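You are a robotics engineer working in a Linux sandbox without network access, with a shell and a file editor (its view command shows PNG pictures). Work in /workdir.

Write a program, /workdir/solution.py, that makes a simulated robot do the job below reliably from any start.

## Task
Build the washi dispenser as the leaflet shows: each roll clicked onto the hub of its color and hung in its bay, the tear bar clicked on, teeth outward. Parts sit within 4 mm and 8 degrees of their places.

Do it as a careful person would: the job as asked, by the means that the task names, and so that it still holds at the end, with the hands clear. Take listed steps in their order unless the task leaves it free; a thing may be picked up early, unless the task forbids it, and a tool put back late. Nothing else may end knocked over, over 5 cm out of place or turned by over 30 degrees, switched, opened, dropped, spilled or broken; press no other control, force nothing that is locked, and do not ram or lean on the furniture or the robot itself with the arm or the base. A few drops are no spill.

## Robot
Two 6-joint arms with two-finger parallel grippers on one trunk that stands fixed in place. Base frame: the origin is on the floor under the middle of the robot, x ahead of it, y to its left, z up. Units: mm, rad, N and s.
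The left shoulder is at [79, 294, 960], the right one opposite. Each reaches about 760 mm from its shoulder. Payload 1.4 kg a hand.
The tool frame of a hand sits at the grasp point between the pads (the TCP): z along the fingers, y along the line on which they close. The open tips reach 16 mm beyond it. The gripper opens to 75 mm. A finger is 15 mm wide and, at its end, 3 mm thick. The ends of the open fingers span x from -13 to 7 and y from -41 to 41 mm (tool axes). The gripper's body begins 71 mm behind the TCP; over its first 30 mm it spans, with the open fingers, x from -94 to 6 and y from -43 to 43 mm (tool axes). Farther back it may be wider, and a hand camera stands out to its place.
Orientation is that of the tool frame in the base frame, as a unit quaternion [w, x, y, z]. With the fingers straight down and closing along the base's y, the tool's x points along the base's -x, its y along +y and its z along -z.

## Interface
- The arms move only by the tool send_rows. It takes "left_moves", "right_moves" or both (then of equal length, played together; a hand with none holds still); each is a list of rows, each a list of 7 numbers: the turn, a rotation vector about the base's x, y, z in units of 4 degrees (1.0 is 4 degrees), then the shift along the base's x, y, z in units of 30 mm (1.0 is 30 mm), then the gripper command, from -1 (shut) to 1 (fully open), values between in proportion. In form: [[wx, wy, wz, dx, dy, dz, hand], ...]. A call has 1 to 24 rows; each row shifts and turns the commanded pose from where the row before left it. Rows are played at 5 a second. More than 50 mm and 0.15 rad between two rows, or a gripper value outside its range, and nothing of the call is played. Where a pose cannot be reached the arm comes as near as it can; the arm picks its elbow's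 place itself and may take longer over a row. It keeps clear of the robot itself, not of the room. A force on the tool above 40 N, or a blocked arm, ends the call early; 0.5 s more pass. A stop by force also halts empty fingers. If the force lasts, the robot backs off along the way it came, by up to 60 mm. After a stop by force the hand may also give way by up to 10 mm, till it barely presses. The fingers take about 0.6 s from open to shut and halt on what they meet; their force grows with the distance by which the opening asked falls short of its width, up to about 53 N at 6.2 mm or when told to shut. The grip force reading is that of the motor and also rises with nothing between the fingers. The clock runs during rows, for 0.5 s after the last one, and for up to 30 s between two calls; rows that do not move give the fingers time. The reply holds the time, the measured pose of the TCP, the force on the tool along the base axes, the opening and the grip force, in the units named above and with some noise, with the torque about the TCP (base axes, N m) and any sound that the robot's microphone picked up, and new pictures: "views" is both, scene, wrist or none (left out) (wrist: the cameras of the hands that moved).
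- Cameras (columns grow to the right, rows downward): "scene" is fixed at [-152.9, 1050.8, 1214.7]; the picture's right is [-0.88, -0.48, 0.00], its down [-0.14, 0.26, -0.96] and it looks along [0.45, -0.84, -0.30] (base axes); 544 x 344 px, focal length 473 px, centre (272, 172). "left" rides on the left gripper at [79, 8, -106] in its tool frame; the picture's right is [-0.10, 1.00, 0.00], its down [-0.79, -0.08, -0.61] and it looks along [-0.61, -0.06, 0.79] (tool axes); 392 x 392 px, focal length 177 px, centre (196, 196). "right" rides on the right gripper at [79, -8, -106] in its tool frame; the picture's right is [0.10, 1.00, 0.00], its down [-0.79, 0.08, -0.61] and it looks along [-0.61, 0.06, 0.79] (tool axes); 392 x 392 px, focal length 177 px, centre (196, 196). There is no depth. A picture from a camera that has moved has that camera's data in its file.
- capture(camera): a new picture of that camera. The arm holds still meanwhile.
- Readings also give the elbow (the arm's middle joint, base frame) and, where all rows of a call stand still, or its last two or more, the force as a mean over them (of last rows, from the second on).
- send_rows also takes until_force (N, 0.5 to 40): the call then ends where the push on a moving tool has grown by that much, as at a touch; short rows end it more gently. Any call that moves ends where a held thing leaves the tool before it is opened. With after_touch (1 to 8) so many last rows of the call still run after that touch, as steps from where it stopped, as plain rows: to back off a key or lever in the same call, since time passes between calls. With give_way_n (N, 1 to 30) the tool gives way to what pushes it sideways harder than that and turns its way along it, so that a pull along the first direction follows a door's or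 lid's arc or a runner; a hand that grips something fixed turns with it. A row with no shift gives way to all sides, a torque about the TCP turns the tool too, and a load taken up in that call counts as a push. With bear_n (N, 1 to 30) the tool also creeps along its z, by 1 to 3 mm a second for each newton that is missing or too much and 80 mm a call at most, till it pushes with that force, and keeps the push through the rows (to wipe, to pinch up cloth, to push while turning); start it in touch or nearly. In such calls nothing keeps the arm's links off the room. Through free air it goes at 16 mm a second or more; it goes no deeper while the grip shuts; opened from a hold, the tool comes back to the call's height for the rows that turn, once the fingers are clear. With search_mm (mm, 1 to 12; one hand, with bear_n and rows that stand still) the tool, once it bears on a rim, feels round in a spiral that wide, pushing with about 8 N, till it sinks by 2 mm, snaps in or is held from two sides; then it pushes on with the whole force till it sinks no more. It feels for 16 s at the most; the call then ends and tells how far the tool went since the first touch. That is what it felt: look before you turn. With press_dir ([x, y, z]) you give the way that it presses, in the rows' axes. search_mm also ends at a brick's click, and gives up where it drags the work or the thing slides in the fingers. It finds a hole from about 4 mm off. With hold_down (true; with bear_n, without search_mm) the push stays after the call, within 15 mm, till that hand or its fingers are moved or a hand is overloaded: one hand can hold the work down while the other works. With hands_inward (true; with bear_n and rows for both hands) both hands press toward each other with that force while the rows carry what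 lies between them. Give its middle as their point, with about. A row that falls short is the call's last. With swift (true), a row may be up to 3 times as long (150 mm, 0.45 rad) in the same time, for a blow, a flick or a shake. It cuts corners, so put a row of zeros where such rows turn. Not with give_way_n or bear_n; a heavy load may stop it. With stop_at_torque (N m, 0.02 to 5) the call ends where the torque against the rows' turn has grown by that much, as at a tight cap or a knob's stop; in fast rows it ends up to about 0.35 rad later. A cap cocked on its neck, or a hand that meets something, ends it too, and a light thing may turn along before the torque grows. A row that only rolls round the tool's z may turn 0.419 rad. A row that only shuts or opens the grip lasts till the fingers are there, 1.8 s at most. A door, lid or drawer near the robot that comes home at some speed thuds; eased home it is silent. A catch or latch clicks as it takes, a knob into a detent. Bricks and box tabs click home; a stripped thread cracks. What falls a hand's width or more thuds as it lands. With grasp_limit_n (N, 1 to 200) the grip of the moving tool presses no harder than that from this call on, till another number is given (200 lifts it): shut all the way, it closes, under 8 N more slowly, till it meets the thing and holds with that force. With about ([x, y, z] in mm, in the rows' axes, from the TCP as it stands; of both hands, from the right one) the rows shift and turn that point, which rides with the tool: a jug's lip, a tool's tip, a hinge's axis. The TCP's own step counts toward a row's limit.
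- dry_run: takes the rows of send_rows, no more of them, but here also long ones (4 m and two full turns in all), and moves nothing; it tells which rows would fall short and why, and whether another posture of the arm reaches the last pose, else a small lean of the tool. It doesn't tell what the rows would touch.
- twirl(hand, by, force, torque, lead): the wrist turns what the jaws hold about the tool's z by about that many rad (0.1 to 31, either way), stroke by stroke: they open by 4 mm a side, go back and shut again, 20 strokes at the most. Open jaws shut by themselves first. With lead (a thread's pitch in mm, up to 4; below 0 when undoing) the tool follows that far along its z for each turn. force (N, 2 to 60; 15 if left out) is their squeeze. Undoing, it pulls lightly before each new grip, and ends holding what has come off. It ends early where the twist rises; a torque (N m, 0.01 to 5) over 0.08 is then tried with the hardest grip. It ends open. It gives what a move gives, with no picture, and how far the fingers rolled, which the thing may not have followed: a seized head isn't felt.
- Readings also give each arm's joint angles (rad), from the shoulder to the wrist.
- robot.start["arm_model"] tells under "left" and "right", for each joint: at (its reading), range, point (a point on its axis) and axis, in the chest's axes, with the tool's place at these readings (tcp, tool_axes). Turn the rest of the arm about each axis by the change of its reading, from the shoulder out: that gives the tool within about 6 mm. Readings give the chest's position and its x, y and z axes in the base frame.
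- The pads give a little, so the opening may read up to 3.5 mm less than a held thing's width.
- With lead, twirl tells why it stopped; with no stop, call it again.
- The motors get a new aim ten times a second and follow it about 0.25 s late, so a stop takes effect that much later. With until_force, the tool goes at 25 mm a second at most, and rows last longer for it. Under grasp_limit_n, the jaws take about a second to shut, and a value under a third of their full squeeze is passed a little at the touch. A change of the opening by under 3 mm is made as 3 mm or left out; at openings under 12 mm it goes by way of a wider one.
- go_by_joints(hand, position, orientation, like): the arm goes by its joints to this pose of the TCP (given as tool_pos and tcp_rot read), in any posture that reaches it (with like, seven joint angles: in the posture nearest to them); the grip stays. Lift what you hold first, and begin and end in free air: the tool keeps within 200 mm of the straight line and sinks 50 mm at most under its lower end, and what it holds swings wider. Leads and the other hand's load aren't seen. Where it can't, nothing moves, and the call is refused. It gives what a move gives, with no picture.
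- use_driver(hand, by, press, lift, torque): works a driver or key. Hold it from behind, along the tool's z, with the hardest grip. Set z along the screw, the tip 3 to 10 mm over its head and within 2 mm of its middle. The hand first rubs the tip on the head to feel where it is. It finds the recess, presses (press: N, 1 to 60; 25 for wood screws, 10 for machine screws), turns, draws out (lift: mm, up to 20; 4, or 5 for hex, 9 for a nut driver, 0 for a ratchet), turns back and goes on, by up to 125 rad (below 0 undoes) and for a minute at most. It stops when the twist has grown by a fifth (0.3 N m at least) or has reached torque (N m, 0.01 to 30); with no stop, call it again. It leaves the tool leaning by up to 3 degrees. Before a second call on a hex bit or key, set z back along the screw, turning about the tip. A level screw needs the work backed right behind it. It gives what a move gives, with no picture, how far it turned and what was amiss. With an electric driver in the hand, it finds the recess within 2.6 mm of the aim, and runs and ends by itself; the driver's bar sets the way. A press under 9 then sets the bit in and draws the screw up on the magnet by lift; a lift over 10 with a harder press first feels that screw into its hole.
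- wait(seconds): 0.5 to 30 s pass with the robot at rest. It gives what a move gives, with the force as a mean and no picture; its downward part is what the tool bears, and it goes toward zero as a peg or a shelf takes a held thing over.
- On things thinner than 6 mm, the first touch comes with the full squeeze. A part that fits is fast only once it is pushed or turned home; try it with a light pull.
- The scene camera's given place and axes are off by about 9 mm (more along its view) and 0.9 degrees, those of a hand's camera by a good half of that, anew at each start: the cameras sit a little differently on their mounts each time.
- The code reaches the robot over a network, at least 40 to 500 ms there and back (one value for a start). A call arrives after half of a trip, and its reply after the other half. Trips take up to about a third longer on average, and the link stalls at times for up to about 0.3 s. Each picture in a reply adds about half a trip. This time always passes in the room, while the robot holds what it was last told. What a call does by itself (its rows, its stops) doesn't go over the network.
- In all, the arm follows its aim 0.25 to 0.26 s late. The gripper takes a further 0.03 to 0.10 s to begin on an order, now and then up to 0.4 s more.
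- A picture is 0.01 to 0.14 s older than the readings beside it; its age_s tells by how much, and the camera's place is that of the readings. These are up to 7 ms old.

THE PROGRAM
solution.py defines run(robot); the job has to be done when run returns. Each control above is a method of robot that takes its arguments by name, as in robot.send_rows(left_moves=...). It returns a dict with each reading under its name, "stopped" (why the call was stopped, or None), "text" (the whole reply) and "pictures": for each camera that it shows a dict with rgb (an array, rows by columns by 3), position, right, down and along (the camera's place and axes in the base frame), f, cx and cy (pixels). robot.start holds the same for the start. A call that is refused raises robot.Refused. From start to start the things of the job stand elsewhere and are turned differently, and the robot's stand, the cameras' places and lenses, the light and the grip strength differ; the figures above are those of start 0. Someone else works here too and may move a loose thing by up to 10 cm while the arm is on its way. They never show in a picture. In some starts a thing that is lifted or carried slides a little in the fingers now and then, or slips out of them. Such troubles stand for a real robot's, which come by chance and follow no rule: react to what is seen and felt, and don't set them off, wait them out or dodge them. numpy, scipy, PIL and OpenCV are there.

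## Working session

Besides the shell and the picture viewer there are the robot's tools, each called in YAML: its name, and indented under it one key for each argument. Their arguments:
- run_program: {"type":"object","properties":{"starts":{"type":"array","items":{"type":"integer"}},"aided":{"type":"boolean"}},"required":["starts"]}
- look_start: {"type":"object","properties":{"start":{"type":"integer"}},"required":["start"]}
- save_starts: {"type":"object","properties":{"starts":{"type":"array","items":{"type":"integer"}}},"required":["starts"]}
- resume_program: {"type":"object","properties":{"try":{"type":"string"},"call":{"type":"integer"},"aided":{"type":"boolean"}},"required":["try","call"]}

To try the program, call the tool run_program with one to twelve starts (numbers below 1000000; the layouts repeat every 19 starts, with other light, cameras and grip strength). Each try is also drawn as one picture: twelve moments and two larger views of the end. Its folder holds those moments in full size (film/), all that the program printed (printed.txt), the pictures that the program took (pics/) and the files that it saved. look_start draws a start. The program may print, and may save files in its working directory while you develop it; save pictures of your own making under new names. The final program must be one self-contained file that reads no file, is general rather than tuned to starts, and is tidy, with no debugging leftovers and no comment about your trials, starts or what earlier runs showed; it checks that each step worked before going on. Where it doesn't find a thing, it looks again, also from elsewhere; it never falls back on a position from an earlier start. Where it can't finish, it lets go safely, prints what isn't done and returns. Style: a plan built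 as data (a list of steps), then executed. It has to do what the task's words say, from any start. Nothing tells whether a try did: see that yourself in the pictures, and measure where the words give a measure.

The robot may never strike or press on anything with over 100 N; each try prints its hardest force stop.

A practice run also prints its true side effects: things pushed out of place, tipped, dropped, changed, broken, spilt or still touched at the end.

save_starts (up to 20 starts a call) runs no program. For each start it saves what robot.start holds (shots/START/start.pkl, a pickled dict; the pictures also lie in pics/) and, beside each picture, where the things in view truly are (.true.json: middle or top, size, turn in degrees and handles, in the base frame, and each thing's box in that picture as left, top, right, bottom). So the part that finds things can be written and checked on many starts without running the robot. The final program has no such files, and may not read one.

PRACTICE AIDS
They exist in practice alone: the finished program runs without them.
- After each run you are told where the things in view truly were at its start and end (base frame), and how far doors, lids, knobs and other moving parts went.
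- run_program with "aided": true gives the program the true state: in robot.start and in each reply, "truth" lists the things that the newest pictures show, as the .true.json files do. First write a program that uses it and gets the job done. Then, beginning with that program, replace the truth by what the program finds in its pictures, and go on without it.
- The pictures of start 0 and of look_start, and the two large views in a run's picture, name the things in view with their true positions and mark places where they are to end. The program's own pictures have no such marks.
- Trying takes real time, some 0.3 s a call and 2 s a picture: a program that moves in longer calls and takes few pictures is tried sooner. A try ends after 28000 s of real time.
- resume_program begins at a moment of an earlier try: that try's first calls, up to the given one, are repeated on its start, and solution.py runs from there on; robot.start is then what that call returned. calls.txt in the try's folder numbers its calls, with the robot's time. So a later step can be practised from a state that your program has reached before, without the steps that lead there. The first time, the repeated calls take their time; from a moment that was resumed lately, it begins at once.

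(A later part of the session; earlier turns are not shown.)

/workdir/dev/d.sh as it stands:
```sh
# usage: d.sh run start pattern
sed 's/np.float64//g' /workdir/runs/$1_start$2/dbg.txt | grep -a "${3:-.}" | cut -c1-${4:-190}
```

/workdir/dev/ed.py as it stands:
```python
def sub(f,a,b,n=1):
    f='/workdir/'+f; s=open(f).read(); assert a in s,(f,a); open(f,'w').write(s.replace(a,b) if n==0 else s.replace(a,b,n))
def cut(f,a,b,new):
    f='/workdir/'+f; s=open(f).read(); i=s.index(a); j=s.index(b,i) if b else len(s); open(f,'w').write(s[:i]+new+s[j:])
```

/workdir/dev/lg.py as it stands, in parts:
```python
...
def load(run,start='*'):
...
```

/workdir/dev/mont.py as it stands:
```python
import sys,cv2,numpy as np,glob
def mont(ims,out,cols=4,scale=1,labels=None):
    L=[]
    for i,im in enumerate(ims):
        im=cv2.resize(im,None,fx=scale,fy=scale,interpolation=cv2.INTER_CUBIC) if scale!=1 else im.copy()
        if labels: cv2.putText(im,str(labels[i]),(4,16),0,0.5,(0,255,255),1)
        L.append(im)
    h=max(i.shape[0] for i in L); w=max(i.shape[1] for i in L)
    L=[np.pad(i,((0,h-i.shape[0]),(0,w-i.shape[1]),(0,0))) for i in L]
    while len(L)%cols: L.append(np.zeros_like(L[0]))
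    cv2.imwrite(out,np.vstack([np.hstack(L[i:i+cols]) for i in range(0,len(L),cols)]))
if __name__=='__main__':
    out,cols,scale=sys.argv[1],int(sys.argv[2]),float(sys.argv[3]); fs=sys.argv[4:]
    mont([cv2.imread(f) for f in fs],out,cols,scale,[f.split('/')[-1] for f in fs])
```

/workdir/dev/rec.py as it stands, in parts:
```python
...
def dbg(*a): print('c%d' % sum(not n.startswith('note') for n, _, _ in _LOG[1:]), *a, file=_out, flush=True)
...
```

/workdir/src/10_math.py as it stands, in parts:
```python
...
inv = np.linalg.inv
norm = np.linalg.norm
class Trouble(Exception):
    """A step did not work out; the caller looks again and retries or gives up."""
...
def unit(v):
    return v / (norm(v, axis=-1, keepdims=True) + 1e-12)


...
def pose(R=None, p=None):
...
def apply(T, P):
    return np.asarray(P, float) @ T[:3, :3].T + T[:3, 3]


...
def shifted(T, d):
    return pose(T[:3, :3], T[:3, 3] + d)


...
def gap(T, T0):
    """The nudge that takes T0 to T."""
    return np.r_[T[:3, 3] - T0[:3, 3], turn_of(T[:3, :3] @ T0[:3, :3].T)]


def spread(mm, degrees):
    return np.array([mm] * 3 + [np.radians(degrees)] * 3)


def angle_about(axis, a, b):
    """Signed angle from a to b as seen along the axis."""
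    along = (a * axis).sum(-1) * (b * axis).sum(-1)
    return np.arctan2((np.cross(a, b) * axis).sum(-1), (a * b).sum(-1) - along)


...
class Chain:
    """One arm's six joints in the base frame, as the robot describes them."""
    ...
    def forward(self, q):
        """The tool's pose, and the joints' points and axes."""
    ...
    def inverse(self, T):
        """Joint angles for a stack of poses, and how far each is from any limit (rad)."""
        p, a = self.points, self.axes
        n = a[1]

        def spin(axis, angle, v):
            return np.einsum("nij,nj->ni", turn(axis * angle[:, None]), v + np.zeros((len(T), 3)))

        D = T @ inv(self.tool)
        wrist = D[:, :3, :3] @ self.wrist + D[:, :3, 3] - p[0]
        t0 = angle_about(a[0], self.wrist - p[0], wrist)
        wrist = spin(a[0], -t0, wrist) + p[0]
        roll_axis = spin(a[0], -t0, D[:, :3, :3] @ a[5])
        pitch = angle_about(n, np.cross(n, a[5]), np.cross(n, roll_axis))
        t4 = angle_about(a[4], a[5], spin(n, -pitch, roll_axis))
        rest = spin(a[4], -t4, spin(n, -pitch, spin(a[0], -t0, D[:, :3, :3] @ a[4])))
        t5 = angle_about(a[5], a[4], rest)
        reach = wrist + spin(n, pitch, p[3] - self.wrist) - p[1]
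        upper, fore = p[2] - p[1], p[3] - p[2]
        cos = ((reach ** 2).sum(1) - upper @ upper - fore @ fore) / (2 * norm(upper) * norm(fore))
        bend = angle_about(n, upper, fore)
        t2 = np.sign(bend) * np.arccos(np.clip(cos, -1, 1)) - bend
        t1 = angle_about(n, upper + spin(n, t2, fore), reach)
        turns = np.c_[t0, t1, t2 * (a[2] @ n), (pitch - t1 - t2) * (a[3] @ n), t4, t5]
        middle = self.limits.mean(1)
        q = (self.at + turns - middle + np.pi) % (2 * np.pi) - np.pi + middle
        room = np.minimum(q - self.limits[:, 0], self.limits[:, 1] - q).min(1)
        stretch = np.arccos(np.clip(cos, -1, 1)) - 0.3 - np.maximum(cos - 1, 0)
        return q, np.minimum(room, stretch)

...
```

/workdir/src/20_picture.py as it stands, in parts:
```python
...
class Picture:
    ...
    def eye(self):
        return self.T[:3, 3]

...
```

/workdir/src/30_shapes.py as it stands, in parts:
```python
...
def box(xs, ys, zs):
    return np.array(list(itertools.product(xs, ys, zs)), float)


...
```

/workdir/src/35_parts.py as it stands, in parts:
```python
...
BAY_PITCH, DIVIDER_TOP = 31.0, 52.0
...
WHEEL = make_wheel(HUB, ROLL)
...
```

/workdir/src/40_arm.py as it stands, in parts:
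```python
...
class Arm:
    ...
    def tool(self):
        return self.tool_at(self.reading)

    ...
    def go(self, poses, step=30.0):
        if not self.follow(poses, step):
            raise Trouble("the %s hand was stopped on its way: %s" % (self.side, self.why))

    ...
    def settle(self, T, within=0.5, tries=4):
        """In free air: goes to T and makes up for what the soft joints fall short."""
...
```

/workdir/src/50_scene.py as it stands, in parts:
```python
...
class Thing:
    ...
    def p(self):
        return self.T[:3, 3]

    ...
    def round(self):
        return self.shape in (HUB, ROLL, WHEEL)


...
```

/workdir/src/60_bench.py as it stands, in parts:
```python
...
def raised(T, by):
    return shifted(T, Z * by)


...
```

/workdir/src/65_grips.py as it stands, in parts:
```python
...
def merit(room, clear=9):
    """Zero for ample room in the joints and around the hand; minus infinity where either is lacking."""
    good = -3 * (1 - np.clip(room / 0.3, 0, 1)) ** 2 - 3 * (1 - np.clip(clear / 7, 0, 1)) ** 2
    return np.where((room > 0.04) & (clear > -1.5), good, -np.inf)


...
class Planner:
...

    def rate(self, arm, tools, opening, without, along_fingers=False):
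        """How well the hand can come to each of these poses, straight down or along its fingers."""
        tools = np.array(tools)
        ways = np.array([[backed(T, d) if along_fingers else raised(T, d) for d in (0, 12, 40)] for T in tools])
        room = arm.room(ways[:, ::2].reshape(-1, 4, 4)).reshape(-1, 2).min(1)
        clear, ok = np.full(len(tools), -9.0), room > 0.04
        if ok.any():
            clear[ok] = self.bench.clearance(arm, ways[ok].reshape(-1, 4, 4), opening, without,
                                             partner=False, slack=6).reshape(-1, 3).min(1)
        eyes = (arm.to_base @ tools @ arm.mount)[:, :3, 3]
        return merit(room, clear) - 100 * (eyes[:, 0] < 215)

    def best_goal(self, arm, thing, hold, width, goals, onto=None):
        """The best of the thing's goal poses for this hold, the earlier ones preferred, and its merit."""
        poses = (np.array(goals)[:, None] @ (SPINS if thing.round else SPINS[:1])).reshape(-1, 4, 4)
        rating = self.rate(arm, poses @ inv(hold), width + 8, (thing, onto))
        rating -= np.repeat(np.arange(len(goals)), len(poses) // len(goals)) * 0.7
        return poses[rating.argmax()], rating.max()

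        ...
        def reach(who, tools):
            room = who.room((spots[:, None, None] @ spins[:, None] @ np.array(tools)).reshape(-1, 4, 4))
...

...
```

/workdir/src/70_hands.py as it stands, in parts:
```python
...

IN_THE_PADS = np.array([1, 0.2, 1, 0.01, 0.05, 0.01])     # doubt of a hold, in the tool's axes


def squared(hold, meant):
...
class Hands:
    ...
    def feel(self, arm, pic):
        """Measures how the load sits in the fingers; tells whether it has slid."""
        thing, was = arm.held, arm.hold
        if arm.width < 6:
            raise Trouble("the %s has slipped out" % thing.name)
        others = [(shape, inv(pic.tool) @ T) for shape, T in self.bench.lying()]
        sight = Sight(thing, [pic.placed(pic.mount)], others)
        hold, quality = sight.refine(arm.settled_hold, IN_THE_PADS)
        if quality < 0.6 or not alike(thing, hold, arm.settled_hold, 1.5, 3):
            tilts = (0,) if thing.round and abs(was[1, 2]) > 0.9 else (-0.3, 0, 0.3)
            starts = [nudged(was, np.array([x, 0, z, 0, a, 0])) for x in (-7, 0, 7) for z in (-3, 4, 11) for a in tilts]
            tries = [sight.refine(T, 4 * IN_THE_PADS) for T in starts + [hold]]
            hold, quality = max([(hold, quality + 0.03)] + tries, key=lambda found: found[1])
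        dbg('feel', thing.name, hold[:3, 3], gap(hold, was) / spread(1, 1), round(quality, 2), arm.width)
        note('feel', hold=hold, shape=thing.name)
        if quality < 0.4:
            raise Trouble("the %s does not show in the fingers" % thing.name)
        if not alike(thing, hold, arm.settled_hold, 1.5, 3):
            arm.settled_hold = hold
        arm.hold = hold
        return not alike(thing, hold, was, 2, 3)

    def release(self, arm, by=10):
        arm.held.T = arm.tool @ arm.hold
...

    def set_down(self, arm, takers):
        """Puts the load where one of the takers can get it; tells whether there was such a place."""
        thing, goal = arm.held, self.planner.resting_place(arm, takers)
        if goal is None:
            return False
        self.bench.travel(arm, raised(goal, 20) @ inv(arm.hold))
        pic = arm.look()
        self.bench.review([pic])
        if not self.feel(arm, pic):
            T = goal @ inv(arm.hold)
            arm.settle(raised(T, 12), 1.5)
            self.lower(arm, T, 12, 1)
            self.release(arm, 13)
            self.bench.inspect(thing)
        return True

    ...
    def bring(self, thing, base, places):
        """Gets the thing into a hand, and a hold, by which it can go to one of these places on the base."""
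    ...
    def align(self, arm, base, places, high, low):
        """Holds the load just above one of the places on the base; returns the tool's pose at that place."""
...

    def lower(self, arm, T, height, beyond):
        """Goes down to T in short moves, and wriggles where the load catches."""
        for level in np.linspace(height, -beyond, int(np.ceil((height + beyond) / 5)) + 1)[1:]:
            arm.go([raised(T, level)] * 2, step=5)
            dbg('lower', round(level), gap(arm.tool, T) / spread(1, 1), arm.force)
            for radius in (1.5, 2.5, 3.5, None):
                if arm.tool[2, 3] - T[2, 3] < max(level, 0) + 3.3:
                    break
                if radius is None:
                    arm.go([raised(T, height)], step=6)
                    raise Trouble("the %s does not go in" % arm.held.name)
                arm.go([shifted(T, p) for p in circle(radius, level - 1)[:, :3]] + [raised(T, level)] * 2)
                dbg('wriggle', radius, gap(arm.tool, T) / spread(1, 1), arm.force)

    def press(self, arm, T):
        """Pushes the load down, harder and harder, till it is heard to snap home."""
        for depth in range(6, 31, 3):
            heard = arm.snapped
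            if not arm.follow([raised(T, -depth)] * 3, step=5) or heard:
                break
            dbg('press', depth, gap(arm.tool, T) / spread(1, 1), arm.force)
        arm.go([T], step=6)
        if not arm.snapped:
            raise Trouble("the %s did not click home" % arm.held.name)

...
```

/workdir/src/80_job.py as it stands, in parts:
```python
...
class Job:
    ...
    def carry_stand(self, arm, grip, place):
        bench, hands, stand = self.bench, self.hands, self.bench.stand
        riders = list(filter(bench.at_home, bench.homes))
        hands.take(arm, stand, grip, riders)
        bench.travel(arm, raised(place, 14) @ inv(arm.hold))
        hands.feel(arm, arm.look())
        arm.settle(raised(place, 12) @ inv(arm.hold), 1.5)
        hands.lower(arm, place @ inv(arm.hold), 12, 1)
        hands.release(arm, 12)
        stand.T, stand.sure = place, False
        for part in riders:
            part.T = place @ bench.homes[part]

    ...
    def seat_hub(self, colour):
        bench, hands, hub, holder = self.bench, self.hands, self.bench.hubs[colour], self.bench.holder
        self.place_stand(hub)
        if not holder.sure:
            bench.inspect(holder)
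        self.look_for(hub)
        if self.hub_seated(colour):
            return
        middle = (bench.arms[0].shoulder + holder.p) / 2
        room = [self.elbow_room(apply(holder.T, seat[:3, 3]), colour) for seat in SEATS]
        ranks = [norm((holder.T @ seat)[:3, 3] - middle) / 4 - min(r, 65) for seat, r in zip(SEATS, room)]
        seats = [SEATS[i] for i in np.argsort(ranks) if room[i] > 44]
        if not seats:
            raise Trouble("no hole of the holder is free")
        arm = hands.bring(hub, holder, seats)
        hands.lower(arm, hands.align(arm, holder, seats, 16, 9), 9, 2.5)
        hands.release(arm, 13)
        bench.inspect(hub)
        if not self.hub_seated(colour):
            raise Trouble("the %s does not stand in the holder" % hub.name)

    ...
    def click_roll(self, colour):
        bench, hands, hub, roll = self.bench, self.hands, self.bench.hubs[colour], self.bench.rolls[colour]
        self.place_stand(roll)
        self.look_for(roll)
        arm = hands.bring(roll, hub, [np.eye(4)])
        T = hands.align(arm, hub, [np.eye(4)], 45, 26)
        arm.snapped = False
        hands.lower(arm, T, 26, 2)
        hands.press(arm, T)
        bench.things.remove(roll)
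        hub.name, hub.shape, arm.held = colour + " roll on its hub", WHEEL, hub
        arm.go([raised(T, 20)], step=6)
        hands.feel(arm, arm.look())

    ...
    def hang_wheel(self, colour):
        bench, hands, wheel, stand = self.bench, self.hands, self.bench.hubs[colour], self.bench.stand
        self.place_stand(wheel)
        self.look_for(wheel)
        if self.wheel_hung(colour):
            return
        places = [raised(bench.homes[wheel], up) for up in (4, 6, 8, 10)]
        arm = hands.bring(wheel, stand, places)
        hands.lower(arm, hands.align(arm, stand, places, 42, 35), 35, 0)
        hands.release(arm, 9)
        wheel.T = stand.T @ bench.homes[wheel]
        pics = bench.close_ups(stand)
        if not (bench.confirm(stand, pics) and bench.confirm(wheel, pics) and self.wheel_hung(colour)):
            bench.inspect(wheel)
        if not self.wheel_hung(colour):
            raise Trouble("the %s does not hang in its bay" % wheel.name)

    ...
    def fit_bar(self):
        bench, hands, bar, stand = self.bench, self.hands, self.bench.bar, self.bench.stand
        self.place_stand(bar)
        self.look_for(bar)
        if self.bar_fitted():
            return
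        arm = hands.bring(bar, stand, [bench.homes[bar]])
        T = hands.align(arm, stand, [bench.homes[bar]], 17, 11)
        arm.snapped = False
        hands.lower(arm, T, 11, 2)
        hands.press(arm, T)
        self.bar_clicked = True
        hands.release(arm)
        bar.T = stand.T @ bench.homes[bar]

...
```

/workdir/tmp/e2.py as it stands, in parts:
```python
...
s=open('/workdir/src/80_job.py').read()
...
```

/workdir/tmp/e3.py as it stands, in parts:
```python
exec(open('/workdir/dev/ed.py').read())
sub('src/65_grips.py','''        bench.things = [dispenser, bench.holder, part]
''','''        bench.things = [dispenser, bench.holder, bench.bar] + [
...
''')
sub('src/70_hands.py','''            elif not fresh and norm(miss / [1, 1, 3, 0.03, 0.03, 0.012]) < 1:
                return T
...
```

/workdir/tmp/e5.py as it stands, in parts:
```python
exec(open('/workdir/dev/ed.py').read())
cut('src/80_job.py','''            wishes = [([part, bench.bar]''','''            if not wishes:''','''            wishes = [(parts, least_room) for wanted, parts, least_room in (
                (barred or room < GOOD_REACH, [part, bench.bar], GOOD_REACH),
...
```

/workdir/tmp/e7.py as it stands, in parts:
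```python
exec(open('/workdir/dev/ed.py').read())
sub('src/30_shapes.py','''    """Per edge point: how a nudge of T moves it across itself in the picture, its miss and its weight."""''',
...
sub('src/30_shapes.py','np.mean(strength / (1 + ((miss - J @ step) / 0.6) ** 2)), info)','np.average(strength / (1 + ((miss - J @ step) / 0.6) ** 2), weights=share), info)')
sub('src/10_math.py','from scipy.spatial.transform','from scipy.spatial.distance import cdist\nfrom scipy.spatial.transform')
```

```bash
cd /workdir; cat > dev/body.py <<'E'
exec(open('/workdir/dev/lg.py').read())
for d in sorted(glob.glob('/workdir/runs/01[2-9]_start*')+glob.glob('/workdir/runs/02*_start*')):
    try: log=pickle.load(open(d+'/log.pkl','rb'))
    except Exception: continue
    st=log[0][2]; c=0
    for n,kw,r in log[1:]:
        if n.startswith('note'): continue
        c+=1
        k=[k for k in r if 'out of reach' in k and r[k]]
        if k:
            side=k[0].split()[0].split('_')[0]; ch=Chain(st,side); w,x,y,z=r[side+'_tcp_rot']; T=pose(Rotation.from_quat([x,y,z,w]).as_matrix(),r[side+'_tool_pos'])
            q=ch.inverse(T[None])[0][0]; _,p,a=ch.forward(q)
            print(d[-11:],c,side,'tcp',T[:3,3].round(),'z',T[:3,2],'x',T[:3,0],'cam',apply(T,[79,0,-106]).round(),'wrist',p[4].round(),p[3].round(),'q',q.round(1),str(r[k[0]])[-60:])
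E
python3 dev/body.py; sh dev/d.sh 015 18 . 200 | awk '/c130 STEP/,/c140 /' | cut -c1-200; python3 -c "
import pickle;s=pickle.load(open('/workdir/shots/18/start.pkl','rb'));print(s['arm_model']['right'],s['chest position'])"
```

```text
/013_start2 137 left tcp [ 436. -106.  855.] z [ 0.31 -0.11 -0.94] x [-0.92  0.2  -0.33] cam [330. -79. 930.] wrist [ 450. -125. 1038.] [ 410.  -81. 1097.] q [0.8 1.3 0.2 1.3 1.7 0.6] e that pose from this posture; short by 10.0 mm and 0.0 rad)
/013_start2 140 left tcp [ 438. -109.  868.] z [ 0.33 -0.12 -0.94] x [-0.92  0.19 -0.35] cam [331. -81. 940.] wrist [ 449. -124. 1051.] [ 408.  -79. 1109.] q [0.8 1.3 0.2 1.3 1.7 0.6] e that pose from this posture; short by 10.0 mm and 0.0 rad)
/013_start2 143 left tcp [ 435. -106.  870.] z [ 0.32 -0.12 -0.94] x [-0.92  0.2  -0.34] cam [329. -78. 943.] wrist [ 448. -123. 1053.] [ 407.  -78. 1112.] q [0.8 1.3 0.2 1.3 1.7 0.6] ke that pose from this posture; short by 8.0 mm and 0.0 rad)
/013_start2 146 left tcp [ 434. -103.  888.] z [ 0.33 -0.12 -0.94] x [-0.92  0.19 -0.35] cam [327. -75. 960.] wrist [ 445. -118. 1072.] [ 404.  -73. 1129.] q [0.8 1.2 0.2 1.3 1.7 0.6] ke that pose from this posture; short by 9.0 mm and 0.0 rad)
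/013_start2 149 left tcp [ 436. -104.  893.] z [ 0.34 -0.14 -0.93] x [-0.91  0.19 -0.36] cam [327. -75. 963.] wrist [ 445. -117. 1077.] [ 403.  -72. 1133.] q [0.8 1.2 0.3 1.3 1.7 0.6] ke that pose from this posture; short by 7.0 mm and 0.0 rad)
/013_start2 152 left tcp [ 432. -102.  896.] z [ 0.33 -0.13 -0.94] x [-0.92  0.19 -0.35] cam [325. -73. 968.] wrist [ 443. -117. 1079.] [ 402.  -72. 1137.] q [0.8 1.2 0.2 1.4 1.7 0.6] ke that pose from this posture; short by 8.0 mm and 0.0 rad)
/013_start8 80 left tcp [ 352. -247.  835.] z [ 0.28 -0.47 -0.84] x [-0.46  0.7  -0.55] cam [ 287. -141.  881.] wrist [ 342. -229. 1020.] [ 308. -164. 1061.] q [1.1 1.3 0.3 0.9 1.6 0.1]  (row 2: the arm is stretched; short by 10.0 mm and 0.0 rad)
/013_start8 83 left tcp [ 352. -246.  854.] z [ 0.28 -0.48 -0.83] x [-0.45  0.7  -0.56] cam [ 287. -140.  899.] wrist [ 341. -225. 1039.] [ 306. -160. 1079.] q [1.1 1.3 0.3 0.9 1.6 0.1] 3 (row 3: the arm is stretched; short by 9.0 mm and 0.0 rad)
/013_start8 86 left tcp [ 351. -244.  856.] z [ 0.28 -0.47 -0.84] x [-0.45  0.7  -0.55] cam [ 286. -138.  902.] wrist [ 340. -225. 1041.] [ 306. -160. 1081.] q [1.1 1.3 0.3 1.  1.6 0.1] 2 (row 2: the arm is stretched; short by 8.0 mm and 0.0 rad)
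/013_start8 89 left tcp [ 348. -238.  861.] z [ 0.27 -0.46 -0.85] x [-0.46  0.71 -0.53] cam [ 283. -133.  909.] wrist [ 339. -223. 1046.] [ 305. -159. 1088.] q [1.1 1.3 0.2 1.  1.6 0.1] 2 (row 2: the arm is stretched; short by 6.0 mm and 0.0 rad)
/013_start8 92 left tcp [ 349. -239.  874.] z [ 0.28 -0.47 -0.84] x [-0.45  0.7  -0.55] cam [ 284. -133.  920.] wrist [ 339. -220. 1059.] [ 304. -155. 1100.] q [1.1 1.3 0.3 1.  1.6 0.1] 2 (row 2: the arm is stretched; short by 8.0 mm and 0.0 rad)
/013_start8 95 left tcp [ 349. -238.  878.] z [ 0.28 -0.47 -0.84] x [-0.45  0.7  -0.55] cam [ 284. -133.  923.] wrist [ 339. -220. 1063.] [ 304. -155. 1103.] q [1.1 1.3 0.2 1.  1.6 0.1] 1 (row 1: the arm is stretched; short by 7.0 mm and 0.0 rad)
015_start18 135 right tcp [219.  29. 878.] z [ 0.6   0.31 -0.74] x [ 0.72 -0.62  0.33] cam [211. -52. 982.] wrist [  90.   40. 1004.] [  84.  -28. 1053.] q [ 1.5  0.2  2.3  0.2  2.2 -1.2] m would meet the robot's body; short by 23.0 mm and 0.0 rad)
015_start18 279 right tcp [197.  90. 895.] z [ 0.7   0.54 -0.48] x [ 0.68 -0.7   0.21] cam [178. -23. 962.] wrist [ 51.  57. 994.] [  53.  -24. 1015.] q [ 1.6  0.4  2.3 -0.4  2.4 -1.2] m would meet the robot's body; short by 28.0 mm and 0.0 rad)
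015_start18 289 right tcp [193. -15. 886.] z [ 0.7   0.52 -0.48] x [ 0.64 -0.76  0.12] cam [ 169. -129.  947.] wrist [ 46. -40. 989.] [  50. -120. 1013.] q [ 1.6  0.1  2.7 -0.4  2.4 -1.1] m would meet the robot's body; short by 20.0 mm and 0.0 rad)
015_start18 300 right tcp [273. 123. 859.] z [ 0.35  0.5  -0.79] x [ 0.92 -0.36  0.18] cam [308.  41. 958.] wrist [ 184.   86. 1007.] [ 161.   14. 1043.] q [ 1.3  0.4  2.   0.   1.8 -1.6] rm would meet the robot's body; short by 5.0 mm and 0.0 rad)
015_start18 657 right tcp [275.  19. 880.] z [ 0.55  0.63 -0.54] x [ 0.81 -0.56  0.17] cam [280. -92. 950.] wrist [155. -40. 995.] [ 127. -119. 1004.] q [ 1.2  0.2  2.7 -0.7  1.9 -1.6]  would meet the robot's body; short by 8.0 mm and 0.035 rad)
015_start18 666 right tcp [305. 114. 858.] z [ 0.78  0.2  -0.59] x [ 0.59 -0.55  0.59] cam [269.  49. 968.] wrist [157. 138. 952.] [141.  67. 994.] q [ 1.4  0.7  1.9  0.   2.4 -1.5] would meet the robot's body; short by 19.0 mm and 0.052 rad)
015_start18 668 right tcp [301. 114. 859.] z [ 0.78  0.2  -0.59] x [ 0.59 -0.55  0.59] cam [265.  49. 968.] wrist [153. 138. 952.] [138.  67. 995.] q [ 1.4  0.7  1.9  0.1  2.4 -1.5] rm would meet the robot's body; short by 5.0 mm and 0.0 rad)
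015_start18 709 right tcp [205. -50. 911.] z [ 0.88 -0.04 -0.48] x [ 0.23 -0.84  0.5 ] cam [ 130. -111. 1001.] wrist [ 47.  33. 963.] [  48.    5. 1042.] q [ 1.6  0.4  2.2  0.8  2.6 -0.4] m would meet the robot's body; short by 14.0 mm and 0.0 rad)
015_start18 760 right tcp [268. 106. 840.] z [ 0.36  0.48 -0.8 ] x [ 0.83 -0.56  0.04] cam [295.  11. 928.] wrist [181.  82. 994.] [ 158.   11. 1032.] q [ 1.3  0.5  2.1  0.   1.8 -1.4] rm would meet the robot's body; short by 6.0 mm and 0.0 rad)
c130 STEP hang the pink roll in its bay 242.1
c130 choose tear bar -0.08 ('right', 0.1, 17.2, 34.2, array([ 0.17,  0.  , -0.98]), array([-2.89, -1.6 , 18.1 ]))
c130 stand room 0.272461347200836 []
c130 ready pink roll on its hub [('left', [1.4, 1.5, 3.1, 3.1]), ('right', [2.2])]
c130 rest pink roll on its hub -50 False
c130 pass 6 338 -3.13 [-115.83   31.11   56.1 ] axis [0.34 0.73 0.6 ] giver [-0.18 -0.69 -0.7 ] taker [ 0.64  0.29 -0.71]
c130 travel left [-115.05   38.02   64.15] level 100 26 0
c133 feel pink roll on its hub [-1.2   0.06 10.49] [ 0.16  0.06 -0.06 -0.1   0.8   0.02] 0.82 41.8
c133 travel right [-159.93   15.64  107.72] level 108 37 50
c135 EXTRA {'right hand out of reach, approached as far as the arm can': "row 17 (row 17: the arm would meet the robot's body; short by 23.0 mm and 0.0 rad)"}
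c135 TROUBLE the right hand was stopped on its way: row 17 (row 17: the arm would meet the robot's body; short by 23.0 mm and 0.0 rad)
c138 STEP hang the pink roll in its bay 266.1
c138 choose tear bar -0.08 ('right', 0.1, 17.2, 34.2, array([ 0.17,  0.  , -0.98]), array([-2.89, -1.6 , 18.1 ]))
c138 stand room 0.272461347200836 []
c138 ready pink roll on its hub [('left', [1.4, 1.5, 3.1, 3.1]), ('right', [2.2])]
c138 rest pink roll on its hub -50 False
c138 pass 6 340 -3.15 [-101.91  141.33   57.61] axis [0.4  0.69 0.6 ] giver [-0.38 -0.55 -0.75] taker [-0.17  0.7  -0.69]
c138 travel right [ -90.15 -422.65  200.73] level 128 36 50
c140 travel left [-98.07 146.14  66.18] level 66 15 0
{'at': [-0.36704, 0.09879, 0.0, 1.75283, 1.29067, 1.57952, -0.36512], 'range': [[-2.58309, 3.01942], [-1.53589, 2.05949], [0.0, 0.0], [0.03491, 3.05433], [-1.53589, 1.53589], [0.03491, 3.10669], [-2.05949, 2.05949]], 'point': [[60.0, -300.0, -40.9], [78.7, -307.2, 0.0], [78.7, -307.2, 0.0], [103.0, -316.5, 262.7], [338.2, -406.9, 252.5], [375.0, -421.1, 178.4], [338.0, -407.2, 143.2]], 'axis': [[0.0, 0.0, 1.0], [0.3588, 0.9334, 0.0], [0.0, 0.0, 0.0], [0.3588, 0.9334, 0.0], [0.3588, 0.9334, 0.0], [-0.9334, 0.3588, 0.0007], [-0.0038, -0.0078, -1.0]], 'slides': [False, False, False, False, False, False, False], 'tcp': [293.6, -408.2, 12.3], 'tool_axes': [[-1.0, 0.0018, 0.0037], [0.0018, 1.0, -0.0079], [-0.0038, -0.0078, -1.0]]} [0.1, -0.0, 959.9]
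```

```bash
cd /workdir; cat > dev/body2.py <<'E'
exec(open('/workdir/dev/lg.py').read())
R=[]
for d in sorted(glob.glob('/workdir/runs/01[2-5]_start*')):
    try: log=pickle.load(open(d+'/log.pkl','rb'))
    except Exception: continue
    st=log[0][2]; c=0; CH={s:Chain(st,s) for s in ('left','right')}
    for n,kw,r in log[1:]:
        if n!='send_rows': continue
        side=[k for k in kw if 'moves' in k][0].split('_')[0]; ch=CH[side]
        bad=any('out of reach' in k and 'body' in str(r[k]) for k in r)
        q=np.array(r[side+'_joint angles'])[ch.JOINTS]; T,p,a=ch.forward(q)
        R.append((bad,*p[4],*p[3],*p[2],*T[:3,3],*r[side+'_tool_pos'],int(d.split('start')[1])))
R=np.array(R); d=np.minimum(np.hypot(R[:,1],np.maximum(abs(R[:,2])-100,0)),np.hypot(R[:,4],np.maximum(abs(R[:,5])-100,0)))
print(np.percentile(d,[0,.1,1,2,5,10,50]))
i=np.argsort(d)[:60]
for j in i[::2]: print(R[j].round().astype(int),round(d[j]))
print(R[R[:,0]>0].round().astype(int))
E
python3 dev/body2.py
```

```text
[ 35.04  52.48 198.11 261.51 312.21 347.24 456.45]
[   0   35  -46  994   43 -124 1023   58 -276 1224  182  -23  890  183  -24  890   18] 35
[   1   46  -40  989   51 -120 1013   58 -260 1223  193  -15  886  193  -15  886   18] 46
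[   0   47   33  962   48    5 1041   56 -185 1206  205  -50  910  205  -50  911   18] 47
[   0   51   58  994   53  -23 1015   57 -187 1207  197   89  895  197   90  895   18] 51
[   1   90   40 1003   84  -28 1053   67 -219 1217  219   29  878  219   29  878   18] 84
[   0  155  -40  995  127 -118 1005   81 -241 1220  275   20  880  275   19  880   18] 128
[   1  157  138  952  141   67  994  101 -116 1163  305  114  858  305  114  858   18] 141
[   0  169   69 1037  147   -3 1074   88 -205 1212  258  107  890  258  106  890   18] 147
[   0  177   81 1022  155   10 1060   94 -187 1205  264  117  874  265  117  874   18] 155
[   1  181   82  994  158   11 1032  101 -171 1197  268  106  840  268  106  840   18] 158
[   0  181   99  962  161   30 1005  108 -143 1181  317   77  850  316   77  850    0] 161
[   0  182  100  963  161   31 1006  108 -143 1181  317   76  850  317   76  851    0] 161
[   0  184   86 1006  161   14 1042  101 -174 1199  273  123  858  273  123  859   18] 161
[   0  183   99  963  162   30 1005  109 -143 1181  318   77  850  317   77  849    0] 162
[   0  196  102  946  172   32  986  117 -131 1171  331   82  834  331   83  834    0] 172
[   0  196  100  946  172   30  986  117 -132 1172  331   79  834  331   80  834    0] 172
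[   0  213  -29  977  173  -99  997  108 -214 1212  285   41  830  284   42  830    5] 173
[   0  197  101  946  173   31  987  117 -131 1171  331   81  833  331   81  833    0] 173
[   0  197  102  947  173   33  988  117 -131 1171  331   81  834  331   81  834    0] 173
[   0  207   59 1041  180   -8 1084   97 -209 1212  268   77  873  268   77  874   18] 180
[   0  222  -11  967  183  -82  989  118 -196 1204  292   56  818  292   56  818    5] 183
[   0  222  -11  966  183  -81  988  119 -195 1204  292   55  815  291   55  816    5] 183
[   0  213   66 1018  185   -1 1060  105 -191 1205  275   85  851  275   86  851   18] 185
[   0  225   -9  967  185  -79  990  119 -195 1204  294   56  816  294   57  817    5] 185
[   0  213   68 1020  185    1 1062  105 -191 1205  276   87  853  276   87  853   18] 185
[   0  215   66 1019  186   -1 1061  106 -192 1205  277   85  852  276   86  852   18] 186
[   0  218   78 1001  190   11 1044  113 -174 1197  280   97  835  280   97  834   18] 190
[   0  219   76 1000  191   10 1042  113 -174 1197  282   96  833  281   96  833   18] 191
[   0  231   36  992  194  -37 1012  118 -186 1201  296  119  853  296  120  854   18] 194
[   0  233   53  979  197  -21 1000  125 -168 1191  298  135  839  298  136  840   18] 197
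[[   1   90   40 1003   84  -28 1053   67 -219 1217  219   29  878  219   29  878   18]
 [   1   51   58  994   53  -23 1015   57 -187 1207  197   89  895  197   90  895   18]
 [   1   46  -40  989   51 -120 1013   58 -260 1223  193  -15  886  193  -15  886   18]
 [   1  184   86 1007  161   14 1044  100 -175 1199  273  123  860  273  123  859   18]
 [   1  155  -40  995  127 -118 1005   81 -241 1220  275   20  880  275   19  880   18]
 [   1  157  138  952  141   67  994  101 -116 1163  305  114  858  305  114  858   18]
 [   1  152  138  952  137   67  995   99 -116 1164  301  115  859  301  114  859   18]
 [   1   47   33  962   48    5 1041   56 -185 1206  205  -50  910  205  -50  911   18]
 [   1  181   82  994  158   11 1032  101 -171 1197  268  106  840  268  106  840   18]]
```

```bash
cd /workdir; cat > dev/lows.py <<'E'
import sys,re,glob,numpy as np
for d in sorted(glob.glob('/workdir/runs/%s_start*'%sys.argv[1])):
    L=open(d+'/dbg.txt',errors='ignore').read().split('\n'); name=''
    for i,l in enumerate(L):
        if ' goal ' in l: name=l.split('goal ')[1].split(' -')[0]; tz=l.split('tool z')[1]
        if ' above ' in l and ' lower ' in ' '.join(L[i+1:i+2]) and name.endswith(sys.argv[2]) and 'on its' not in name.replace(sys.argv[2],''):
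            o=[]; j=i+1
            while ' lower ' in L[j] or 'EXTRA' in L[j]:
                if ' lower ' in L[j]: v=re.findall(r'\[(.*?)\]',L[j])[0].split(); o.append('(%.1f %.1f %.1f)'%tuple(map(float,v[:3])))
                j+=1
            print(d[-7:],l.split()[0],' '.join(o[:4]),'CAUGHT' if 'wriggle' in L[j] else '',tz)
E
python3 dev/lows.py 015 hub
```

```text
_start1 c84 (0.2 -0.0 7.0) (0.1 0.8 3.9) (0.1 0.8 -0.4)   [ 0.05 -0.19 -0.98]
_start1 c244 (-0.1 -0.6 6.5) (-0.3 -0.4 3.5) (-0.2 -0.1 0.1)   [ 0.12 -0.12 -0.99]
_start1 c366 (0.1 0.1 6.4) (-0.0 -0.0 4.9) CAUGHT  [-0.13 -0.51 -0.85]
_start1 c387 (1.1 -0.6 6.1) (0.1 0.1 2.7) (0.6 -0.2 -0.0)   [ 0.26  0.45 -0.86]
_start1 c538 (0.1 -0.6 5.4) (-0.2 -0.2 2.4) (-0.1 0.4 -0.4)   [ 0.16 -0.1  -0.98]
start10 c77 (-0.3 0.3 5.5) (-0.2 0.2 3.0) (-0.2 0.2 -0.3)   [ 0.12  0.03 -0.99]
start11 c73 (-0.0 0.2 6.2) (-0.7 0.1 1.0) (-0.4 0.6 -0.2)   [ 0.18 -0.   -0.98]
start11 c475 (-0.0 -0.2 5.5) (-0.2 0.0 4.0) (-0.8 0.4 -0.2)   [ 0.17 -0.   -0.98]
start11 c621 (0.3 -0.2 6.7) (0.1 0.7 3.3) (0.2 0.6 0.5)   [ 0.17  0.05 -0.98]
start11 c800 (0.2 0.4 5.9) (0.1 0.6 2.5) (-0.1 0.2 0.0)   [-0.   -0.18 -0.98]
start18 c220 (0.4 -0.6 6.5) (-0.2 -0.2 4.4) (-0.5 -0.6 3.6) CAUGHT  [-0.04 -0.16 -0.99]
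start18 c413 (0.1 0.6 6.8) (0.2 0.6 4.6) (-0.2 1.1 4.0) CAUGHT  [ 0.04 -0.16 -0.99]
start18 c436 (-0.8 0.7 5.6) (0.3 1.0 2.4) (0.3 0.6 -0.3)   [ 0.15 -0.08 -0.99]
start18 c563 (0.3 0.5 5.3) (0.8 -0.2 1.9) (0.9 0.9 -0.1)   [-0.01 -0.19 -0.98]
_start2 c81 (-0.0 0.6 4.2) (0.8 -0.5 1.9) (0.9 0.4 0.2)   [ 0.13 -0.   -0.99]
_start2 c404 (-0.1 0.1 6.1) (-0.1 -0.3 3.7) (-0.3 -0.1 0.4)   [ 0.15  0.09 -0.98]
_start2 c583 (-0.3 1.1 4.2) (-1.1 1.1 1.4) (-1.0 1.0 0.1)   [ 0.15  0.08 -0.99]
_start8 c53 (0.5 0.1 5.8) (0.6 0.2 2.0) (0.3 0.2 -0.5)   [-0.05 -0.17 -0.98]
_start8 c206 (-0.0 -0.0 6.8) (-0.2 -0.1 4.8) CAUGHT  [-0.05 -0.17 -0.98]
_start8 c226 (0.4 -0.3 6.3) (0.5 -0.3 5.1) CAUGHT  [-0.05 -0.17 -0.98]
_start8 c247 (0.9 -0.3 6.0) (0.5 0.2 4.7) CAUGHT  [ 0.15 -0.09 -0.98]
_start8 c294 (0.1 -0.2 6.4) (-0.7 0.0 3.8) (-0.4 0.2 0.2)   [-0.04 -0.17 -0.99]
_start8 c434 (-0.6 -1.4 5.2) (-0.7 -1.2 4.1) (-0.8 -0.9 3.1)   [-0.05 -0.17 -0.98]
_start8 c576 (0.3 -0.4 6.0) (0.0 0.0 2.6) (-0.3 0.1 -0.1)   [-0.04 -0.17 -0.99]
```

```bash
cd /workdir; cat > dev/lows2.py <<'E'
import sys,re,glob,numpy as np
for d in sorted(glob.glob('/workdir/runs/%s_start*'%sys.argv[1])):
    L=open(d+'/dbg.txt',errors='ignore').read().split('\n'); name=''; last=None
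    for i,l in enumerate(L):
        if ' goal ' in l: name=l.split('goal ')[1].split(' -')[0]; tz=l.split('tool z')[1]; z=float(re.findall(r'\[(.*?)\]',l)[0].split()[2])
        if ' feel ' in l: hold=re.findall(r'\[(.*?)\]',l)[0]; w=l.split()[-1]
        if ' wriggle 1.5' in l and 'on its' in name:
            v=list(map(float,re.findall(r'\[(.*?)\]',l)[0].split())); print(d[-11:],l.split()[0],name[:6],'axle z %.1f'%(z+v[2]),'goal',z,'hold',hold,w,tz)
E
python3 dev/lows2.py "01[235]"
```

```text
/013_start0 c181 pink r axle z 62.7 goal 48.0 hold  0.11 -0.12 26.18 17.8  [-0.    0.26 -0.97]
015_start10 c187 pink r axle z 47.6 goal 44.0 hold -5.85  0.47 34.3  17.8  [ 0.07  0.26 -0.96]
015_start10 c211 pink r axle z 64.5 goal 48.0 hold -5.59  0.41 34.4  17.8  [ 0.16  0.48 -0.86]
015_start11 c181 pink r axle z 66.5 goal 50.0 hold -1.58  0.14 24.97 18.2  [-0.    0.26 -0.96]
015_start11 c206 pink r axle z 66.7 goal 50.0 hold -1.52  0.1  25.27 18.2  [-0.01  0.26 -0.96]
015_start11 c231 pink r axle z 66.3 goal 50.0 hold -1.63  0.18 25.09 18.2  [-0.01  0.26 -0.96]
015_start11 c327 pink r axle z 66.5 goal 50.0 hold -2.63  0.18 25.39 17.9  [-0.    0.26 -0.97]
015_start11 c358 pink r axle z 66.5 goal 50.0 hold -2.67  0.12 25.43 17.9  [-0.    0.26 -0.97]
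015_start11 c567 yellow axle z 66.8 goal 50.0 hold -2.5   0.2  24.46 18.2  [-0.    0.26 -0.97]
015_start11 c740 green  axle z 66.8 goal 48.0 hold -0.93  0.07 25.87 18.2  [-0.01  0.26 -0.97]
015_start18 c752 purple axle z 69.6 goal 44.0 hold -0.99 -0.26 29.76 16.5  [ 0.1   0.24 -0.96]
/015_start2 c177 pink r axle z 63.2 goal 46.0 hold -5.53  1.25 30.75 17.9  [ 0.23  0.11 -0.97]
/015_start2 c202 pink r axle z 62.9 goal 46.0 hold -5.68  1.21 30.72 17.9  [ 0.23  0.11 -0.97]
/015_start2 c221 pink r axle z 66.4 goal 46.0 hold -5.71  1.2  30.81 17.9  [ 0.22  0.11 -0.97]
/015_start2 c258 pink r axle z 64.9 goal 46.0 hold -5.75  1.22 30.81 17.9  [ 0.23  0.11 -0.97]
/015_start2 c278 pink r axle z 63.0 goal 46.0 hold -5.71  1.21 30.79 17.9  [ 0.22  0.11 -0.97]
/015_start2 c714 green  axle z 64.6 goal 48.0 hold -1.12  0.08 26.42 17.9  [ 0.23  0.12 -0.97]
/015_start2 c718 green  axle z 50.1 goal 48.0 hold -1.12  0.08 26.42 17.9  [ 0.23  0.12 -0.97]
/015_start8 c155 pink r axle z 66.8 goal 46.0 hold -1.18  0.1  25.52 17.8  [-0.    0.01 -1.  ]
/015_start8 c694 purple axle z 69.1 goal 44.0 hold  1.96 -0.07 13.65 42.9  [-0.21 -0.77 -0.6 ]
/015_start8 c721 purple axle z 51.5 goal 44.0 hold  1.89 -0.06 13.78 42.9  [-0.21 -0.77 -0.61]
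/015_start8 c748 purple axle z 51.7 goal 44.0 hold  1.96 -0.08 13.69 42.9  [-0.21 -0.77 -0.61]
/015_start8 c810 purple axle z 49.1 goal 44.0 hold -0.42 -0.09 16.2  42.9  [-0.22 -0.77 -0.6 ]
/015_start8 c832 purple axle z 48.9 goal 44.0 hold -0.41 -0.1  16.25 42.9  [-0.21 -0.76 -0.61]
/015_start8 c929 purple axle z 51.4 goal 44.0 hold  1.3   0.03 14.04 42.9  [-0.21 -0.75 -0.63]
/015_start8 c951 purple axle z 50.9 goal 44.0 hold  1.31  0.05 14.05 42.9  [-0.21 -0.77 -0.6 ]
```

```bash
cd /workdir; cat dev/ed.py; cat > tmp/e.py <<'E'
exec(open('/workdir/dev/ed.py').read())
sub('src/10_math.py','''        wrist = D[:, :3, :3] @ self.wrist + D[:, :3, 3] - p[0]
        t0 = angle_about(a[0], self.wrist - p[0], wrist)
        wrist = spin(a[0], -t0, wrist) + p[0]
''','''        wrist = D[:, :3, :3] @ self.wrist + D[:, :3, 3]
        from_trunk = np.hypot(wrist[:, 0], np.maximum(np.abs(wrist[:, 1]) - 150, 0)) / 200 - 1
        t0 = angle_about(a[0], self.wrist - p[0], wrist - p[0])
        wrist = spin(a[0], -t0, wrist - p[0]) + p[0]
''')
sub('src/10_math.py','return q, np.minimum(room, stretch)','return q, np.min([room, stretch, from_trunk], 0)')
sub('src/10_math.py','and how far each is from any limit (rad).','and how far each is from any limit or the trunk (rad).')
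cut('src/70_hands.py','    def lower(self, arm, T, height, beyond):','    def press(self','''    def land(self, arm, T):
        """Sets the load on the mat, with the tool at T."""
        arm.settle(raised(T, 12), 1.5)
        for level in (7, 3, -1):
            arm.go([raised(T, level)] * 2, step=5)
            dbg('land', round(level), gap(arm.tool, T) / spread(1, 1), arm.force)
            if arm.tool[2, 3] > T[2, 3] + level + 3.3:
                break
        if arm.tool[2, 3] > T[2, 3] + 7:
            raise Trouble("something lies under the " + arm.held.name)
        self.release(arm, 13)

    def insert(self, arm, way, top, bottom, seated, play=np.eye(3)):
        """Takes the tool down through the poses way(level), till the load is under the level seated.

        Where the load catches, it is lifted and tried at the likeliest spot beside. Play holds, as columns,
        the half axes of the area within which it goes in. Returns the tool's pose at level zero."""
        def goes_in(offset):
            return 0.95 / (1 + norm((SIDESTEPS - offset) @ inv(play).T, axis=1) ** 4)

        chance, offset, level, catches = np.exp(-norm(SIDESTEPS, axis=1)), np.zeros(3), top, 0
        while level > bottom:
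            level = max(bottom, level - 4)
            arm.go([shifted(way(level), offset)] * 2, step=5)
            height = arm.tool[2, 3] - way(0)[2, 3]
            dbg('lower', round(level), gap(arm.tool, shifted(way(height), -Z * height)) / spread(1, 1), arm.force)
            if height < level + 3.3:
                continue
            if height < seated:
                break
            catches += 1
            if catches == 10:
                arm.go([way(top)], step=6)
                raise Trouble("the %s does not go in" % arm.held.name)
            chance *= 1 - goes_in(gap(arm.tool, way(height))[:3])
            level = height + 3.5
            arm.go([shifted(way(level), offset)], step=5)
            offset = max(SIDESTEPS, key=lambda spot: goes_in(spot) @ chance)
            dbg('CATCH', arm.held.name, round(height, 1), 'next', offset)
            arm.settle(shifted(way(level), offset), 0.4)
        return shifted(way(0), offset)

''')
sub('src/70_hands.py','''            T = goal @ inv(arm.hold)
            arm.settle(raised(T, 12), 1.5)
            self.lower(arm, T, 12, 1)
            self.release(arm, 13)
''','''            self.land(arm, goal @ inv(arm.hold))
''')
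sub('src/70_hands.py','''in the tool's axes
''','''in the tool's axes
SIDESTEPS = box(np.arange(-6, 6.1, 0.5), np.arange(-6, 6.1, 0.5), (0,))
''')
sub('src/70_hands.py','''            tilts = (0,) if thing.round and abs(was[1, 2]) > 0.9 else (-0.3, 0, 0.3)
''','''            edge_on = thing.round and abs(was[1, 2]) > 0.9      # then its distance hardly shows
            depth = unit(was[:3, 3] - pic.mount[:3, 3]) * (0.025 if edge_on else 0.004)
            tilts = (0,) if edge_on else (-0.3, 0, 0.3)
''')
sub('src/70_hands.py','''            hold, quality = max([(hold, quality + 0.03)] + tries, key=lambda found: found[1])
''','''            hold, quality = max([(hold, quality + 0.03)] + tries,
                                key=lambda found: found[1] - abs(gap(found[0], arm.settled_hold)[:3] @ depth))
''')
sub('src/80_job.py','''        arm.settle(raised(place, 12) @ inv(arm.hold), 1.5)
        hands.lower(arm, place @ inv(arm.hold), 12, 1)
        hands.release(arm, 12)
''','''        hands.land(arm, place @ inv(arm.hold))
''')
sub('src/80_job.py','''        hands.lower(arm, hands.align(arm, holder, seats, 16, 9), 9, 2.5)
''','''        T = hands.align(arm, holder, seats, 16, 9)
        hands.insert(arm, functools.partial(raised, T), 9, -2, 2.4)
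''')
sub('src/80_job.py','''        hands.lower(arm, T, 26, 2)
''','''        T = hands.insert(arm, functools.partial(raised, T), 26, -2, 3.5, 1.5 * np.eye(3))
''')
sub('src/80_job.py','''        hands.lower(arm, T, 11, 2)
''','''        T = hands.insert(arm, functools.partial(raised, T), 11, -2, 3.3)
''')
sub('src/80_job.py','''        places = [raised(bench.homes[wheel], up) for up in (4, 6, 8, 10)]
        arm = hands.bring(wheel, stand, places)
        hands.lower(arm, hands.align(arm, stand, places, 42, 35), 35, 0)
''','''        places = [raised(bench.homes[wheel], up) for up in (4, 6, 8, 10, 12)]
        arm = hands.bring(wheel, stand, places)
        T = hands.align(arm, stand, places, 42, 35)
        axle = (T @ arm.hold)[2, 3]

        def way(level):
            """The flange comes to its divider first, so the wheel keeps to the other side till that is in."""
            return shifted(raised(T, level), stand.T[:3, 0] * np.interp(axle + level, (62, 65), (-0.6, 1.2)))

        arm.settle(way(78 - axle))
        hands.insert(arm, way, 78 - axle, 0, DIVIDER_TOP - 1 - axle, stand.T[:3, :3] * [1.5, 3.5, 1])
''')
sub('src/65_grips.py','''    def rate(self, arm, tools, opening, without, along_fingers=False):''','''    def rate(self, arm, tools, opening, without, along_fingers=False, least=-1.5):''')
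sub('src/65_grips.py','return merit(room, clear) - 100 * (eyes[:, 0] < 215)','return merit(room, clear) - 100 * ((eyes[:, 0] < 215) | (clear < least))')
sub('src/65_grips.py','    return np.where((room > 0.04) & (clear > -1.5), good, -np.inf)','    return np.where(room > 0.04, good, -np.inf)')
sub('src/65_grips.py','minus infinity where either is lacking.','minus infinity out of reach.')
sub('src/65_grips.py','width + 8, (thing, onto))','width + 8, (thing, onto), least=1 if thing.shape is WHEEL else -1.5)')
E
python3 tmp/e.py; sh dev/mk.sh dev/none.py; timeout 550 python3 dev/mock.py "range(19)" 2>&1 | cut -c1-200
```

```text
def sub(f,a,b,n=1):
    f='/workdir/'+f; s=open(f).read(); assert a in s,(f,a); open(f,'w').write(s.replace(a,b) if n==0 else s.replace(a,b,n))
def cut(f,a,b,new):
    f='/workdir/'+f; s=open(f).read(); i=s.index(a); j=s.index(b,i) if b else len(s); open(f,'w').write(s[:i]+new+s[j:])
0 0 OK 552 32s st2
1 1 OK 556 30s st1
2 2 OK 533 27s st1
3 3 OK 465 28s st0
4 4 OK 450 27s st0
5 5 OK 456 27s st0
6 6 OK 480 29s st0
7 7 OK 457 28s st0
8 8 OK 519 28s st0
9 9 OK 462 26s st0
10 10 OK 522 28s st1
11 11 OK 516 25s st0
12 12 OK 471 26s st0
13 13 OK 473 27s st0
14 14 OK 505 29s st0
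15 15 OK 509 30s st0
16 16 OK 480 25s st0
17 17 OK 472 22s st0
18 18 OK 463 25s st1
```

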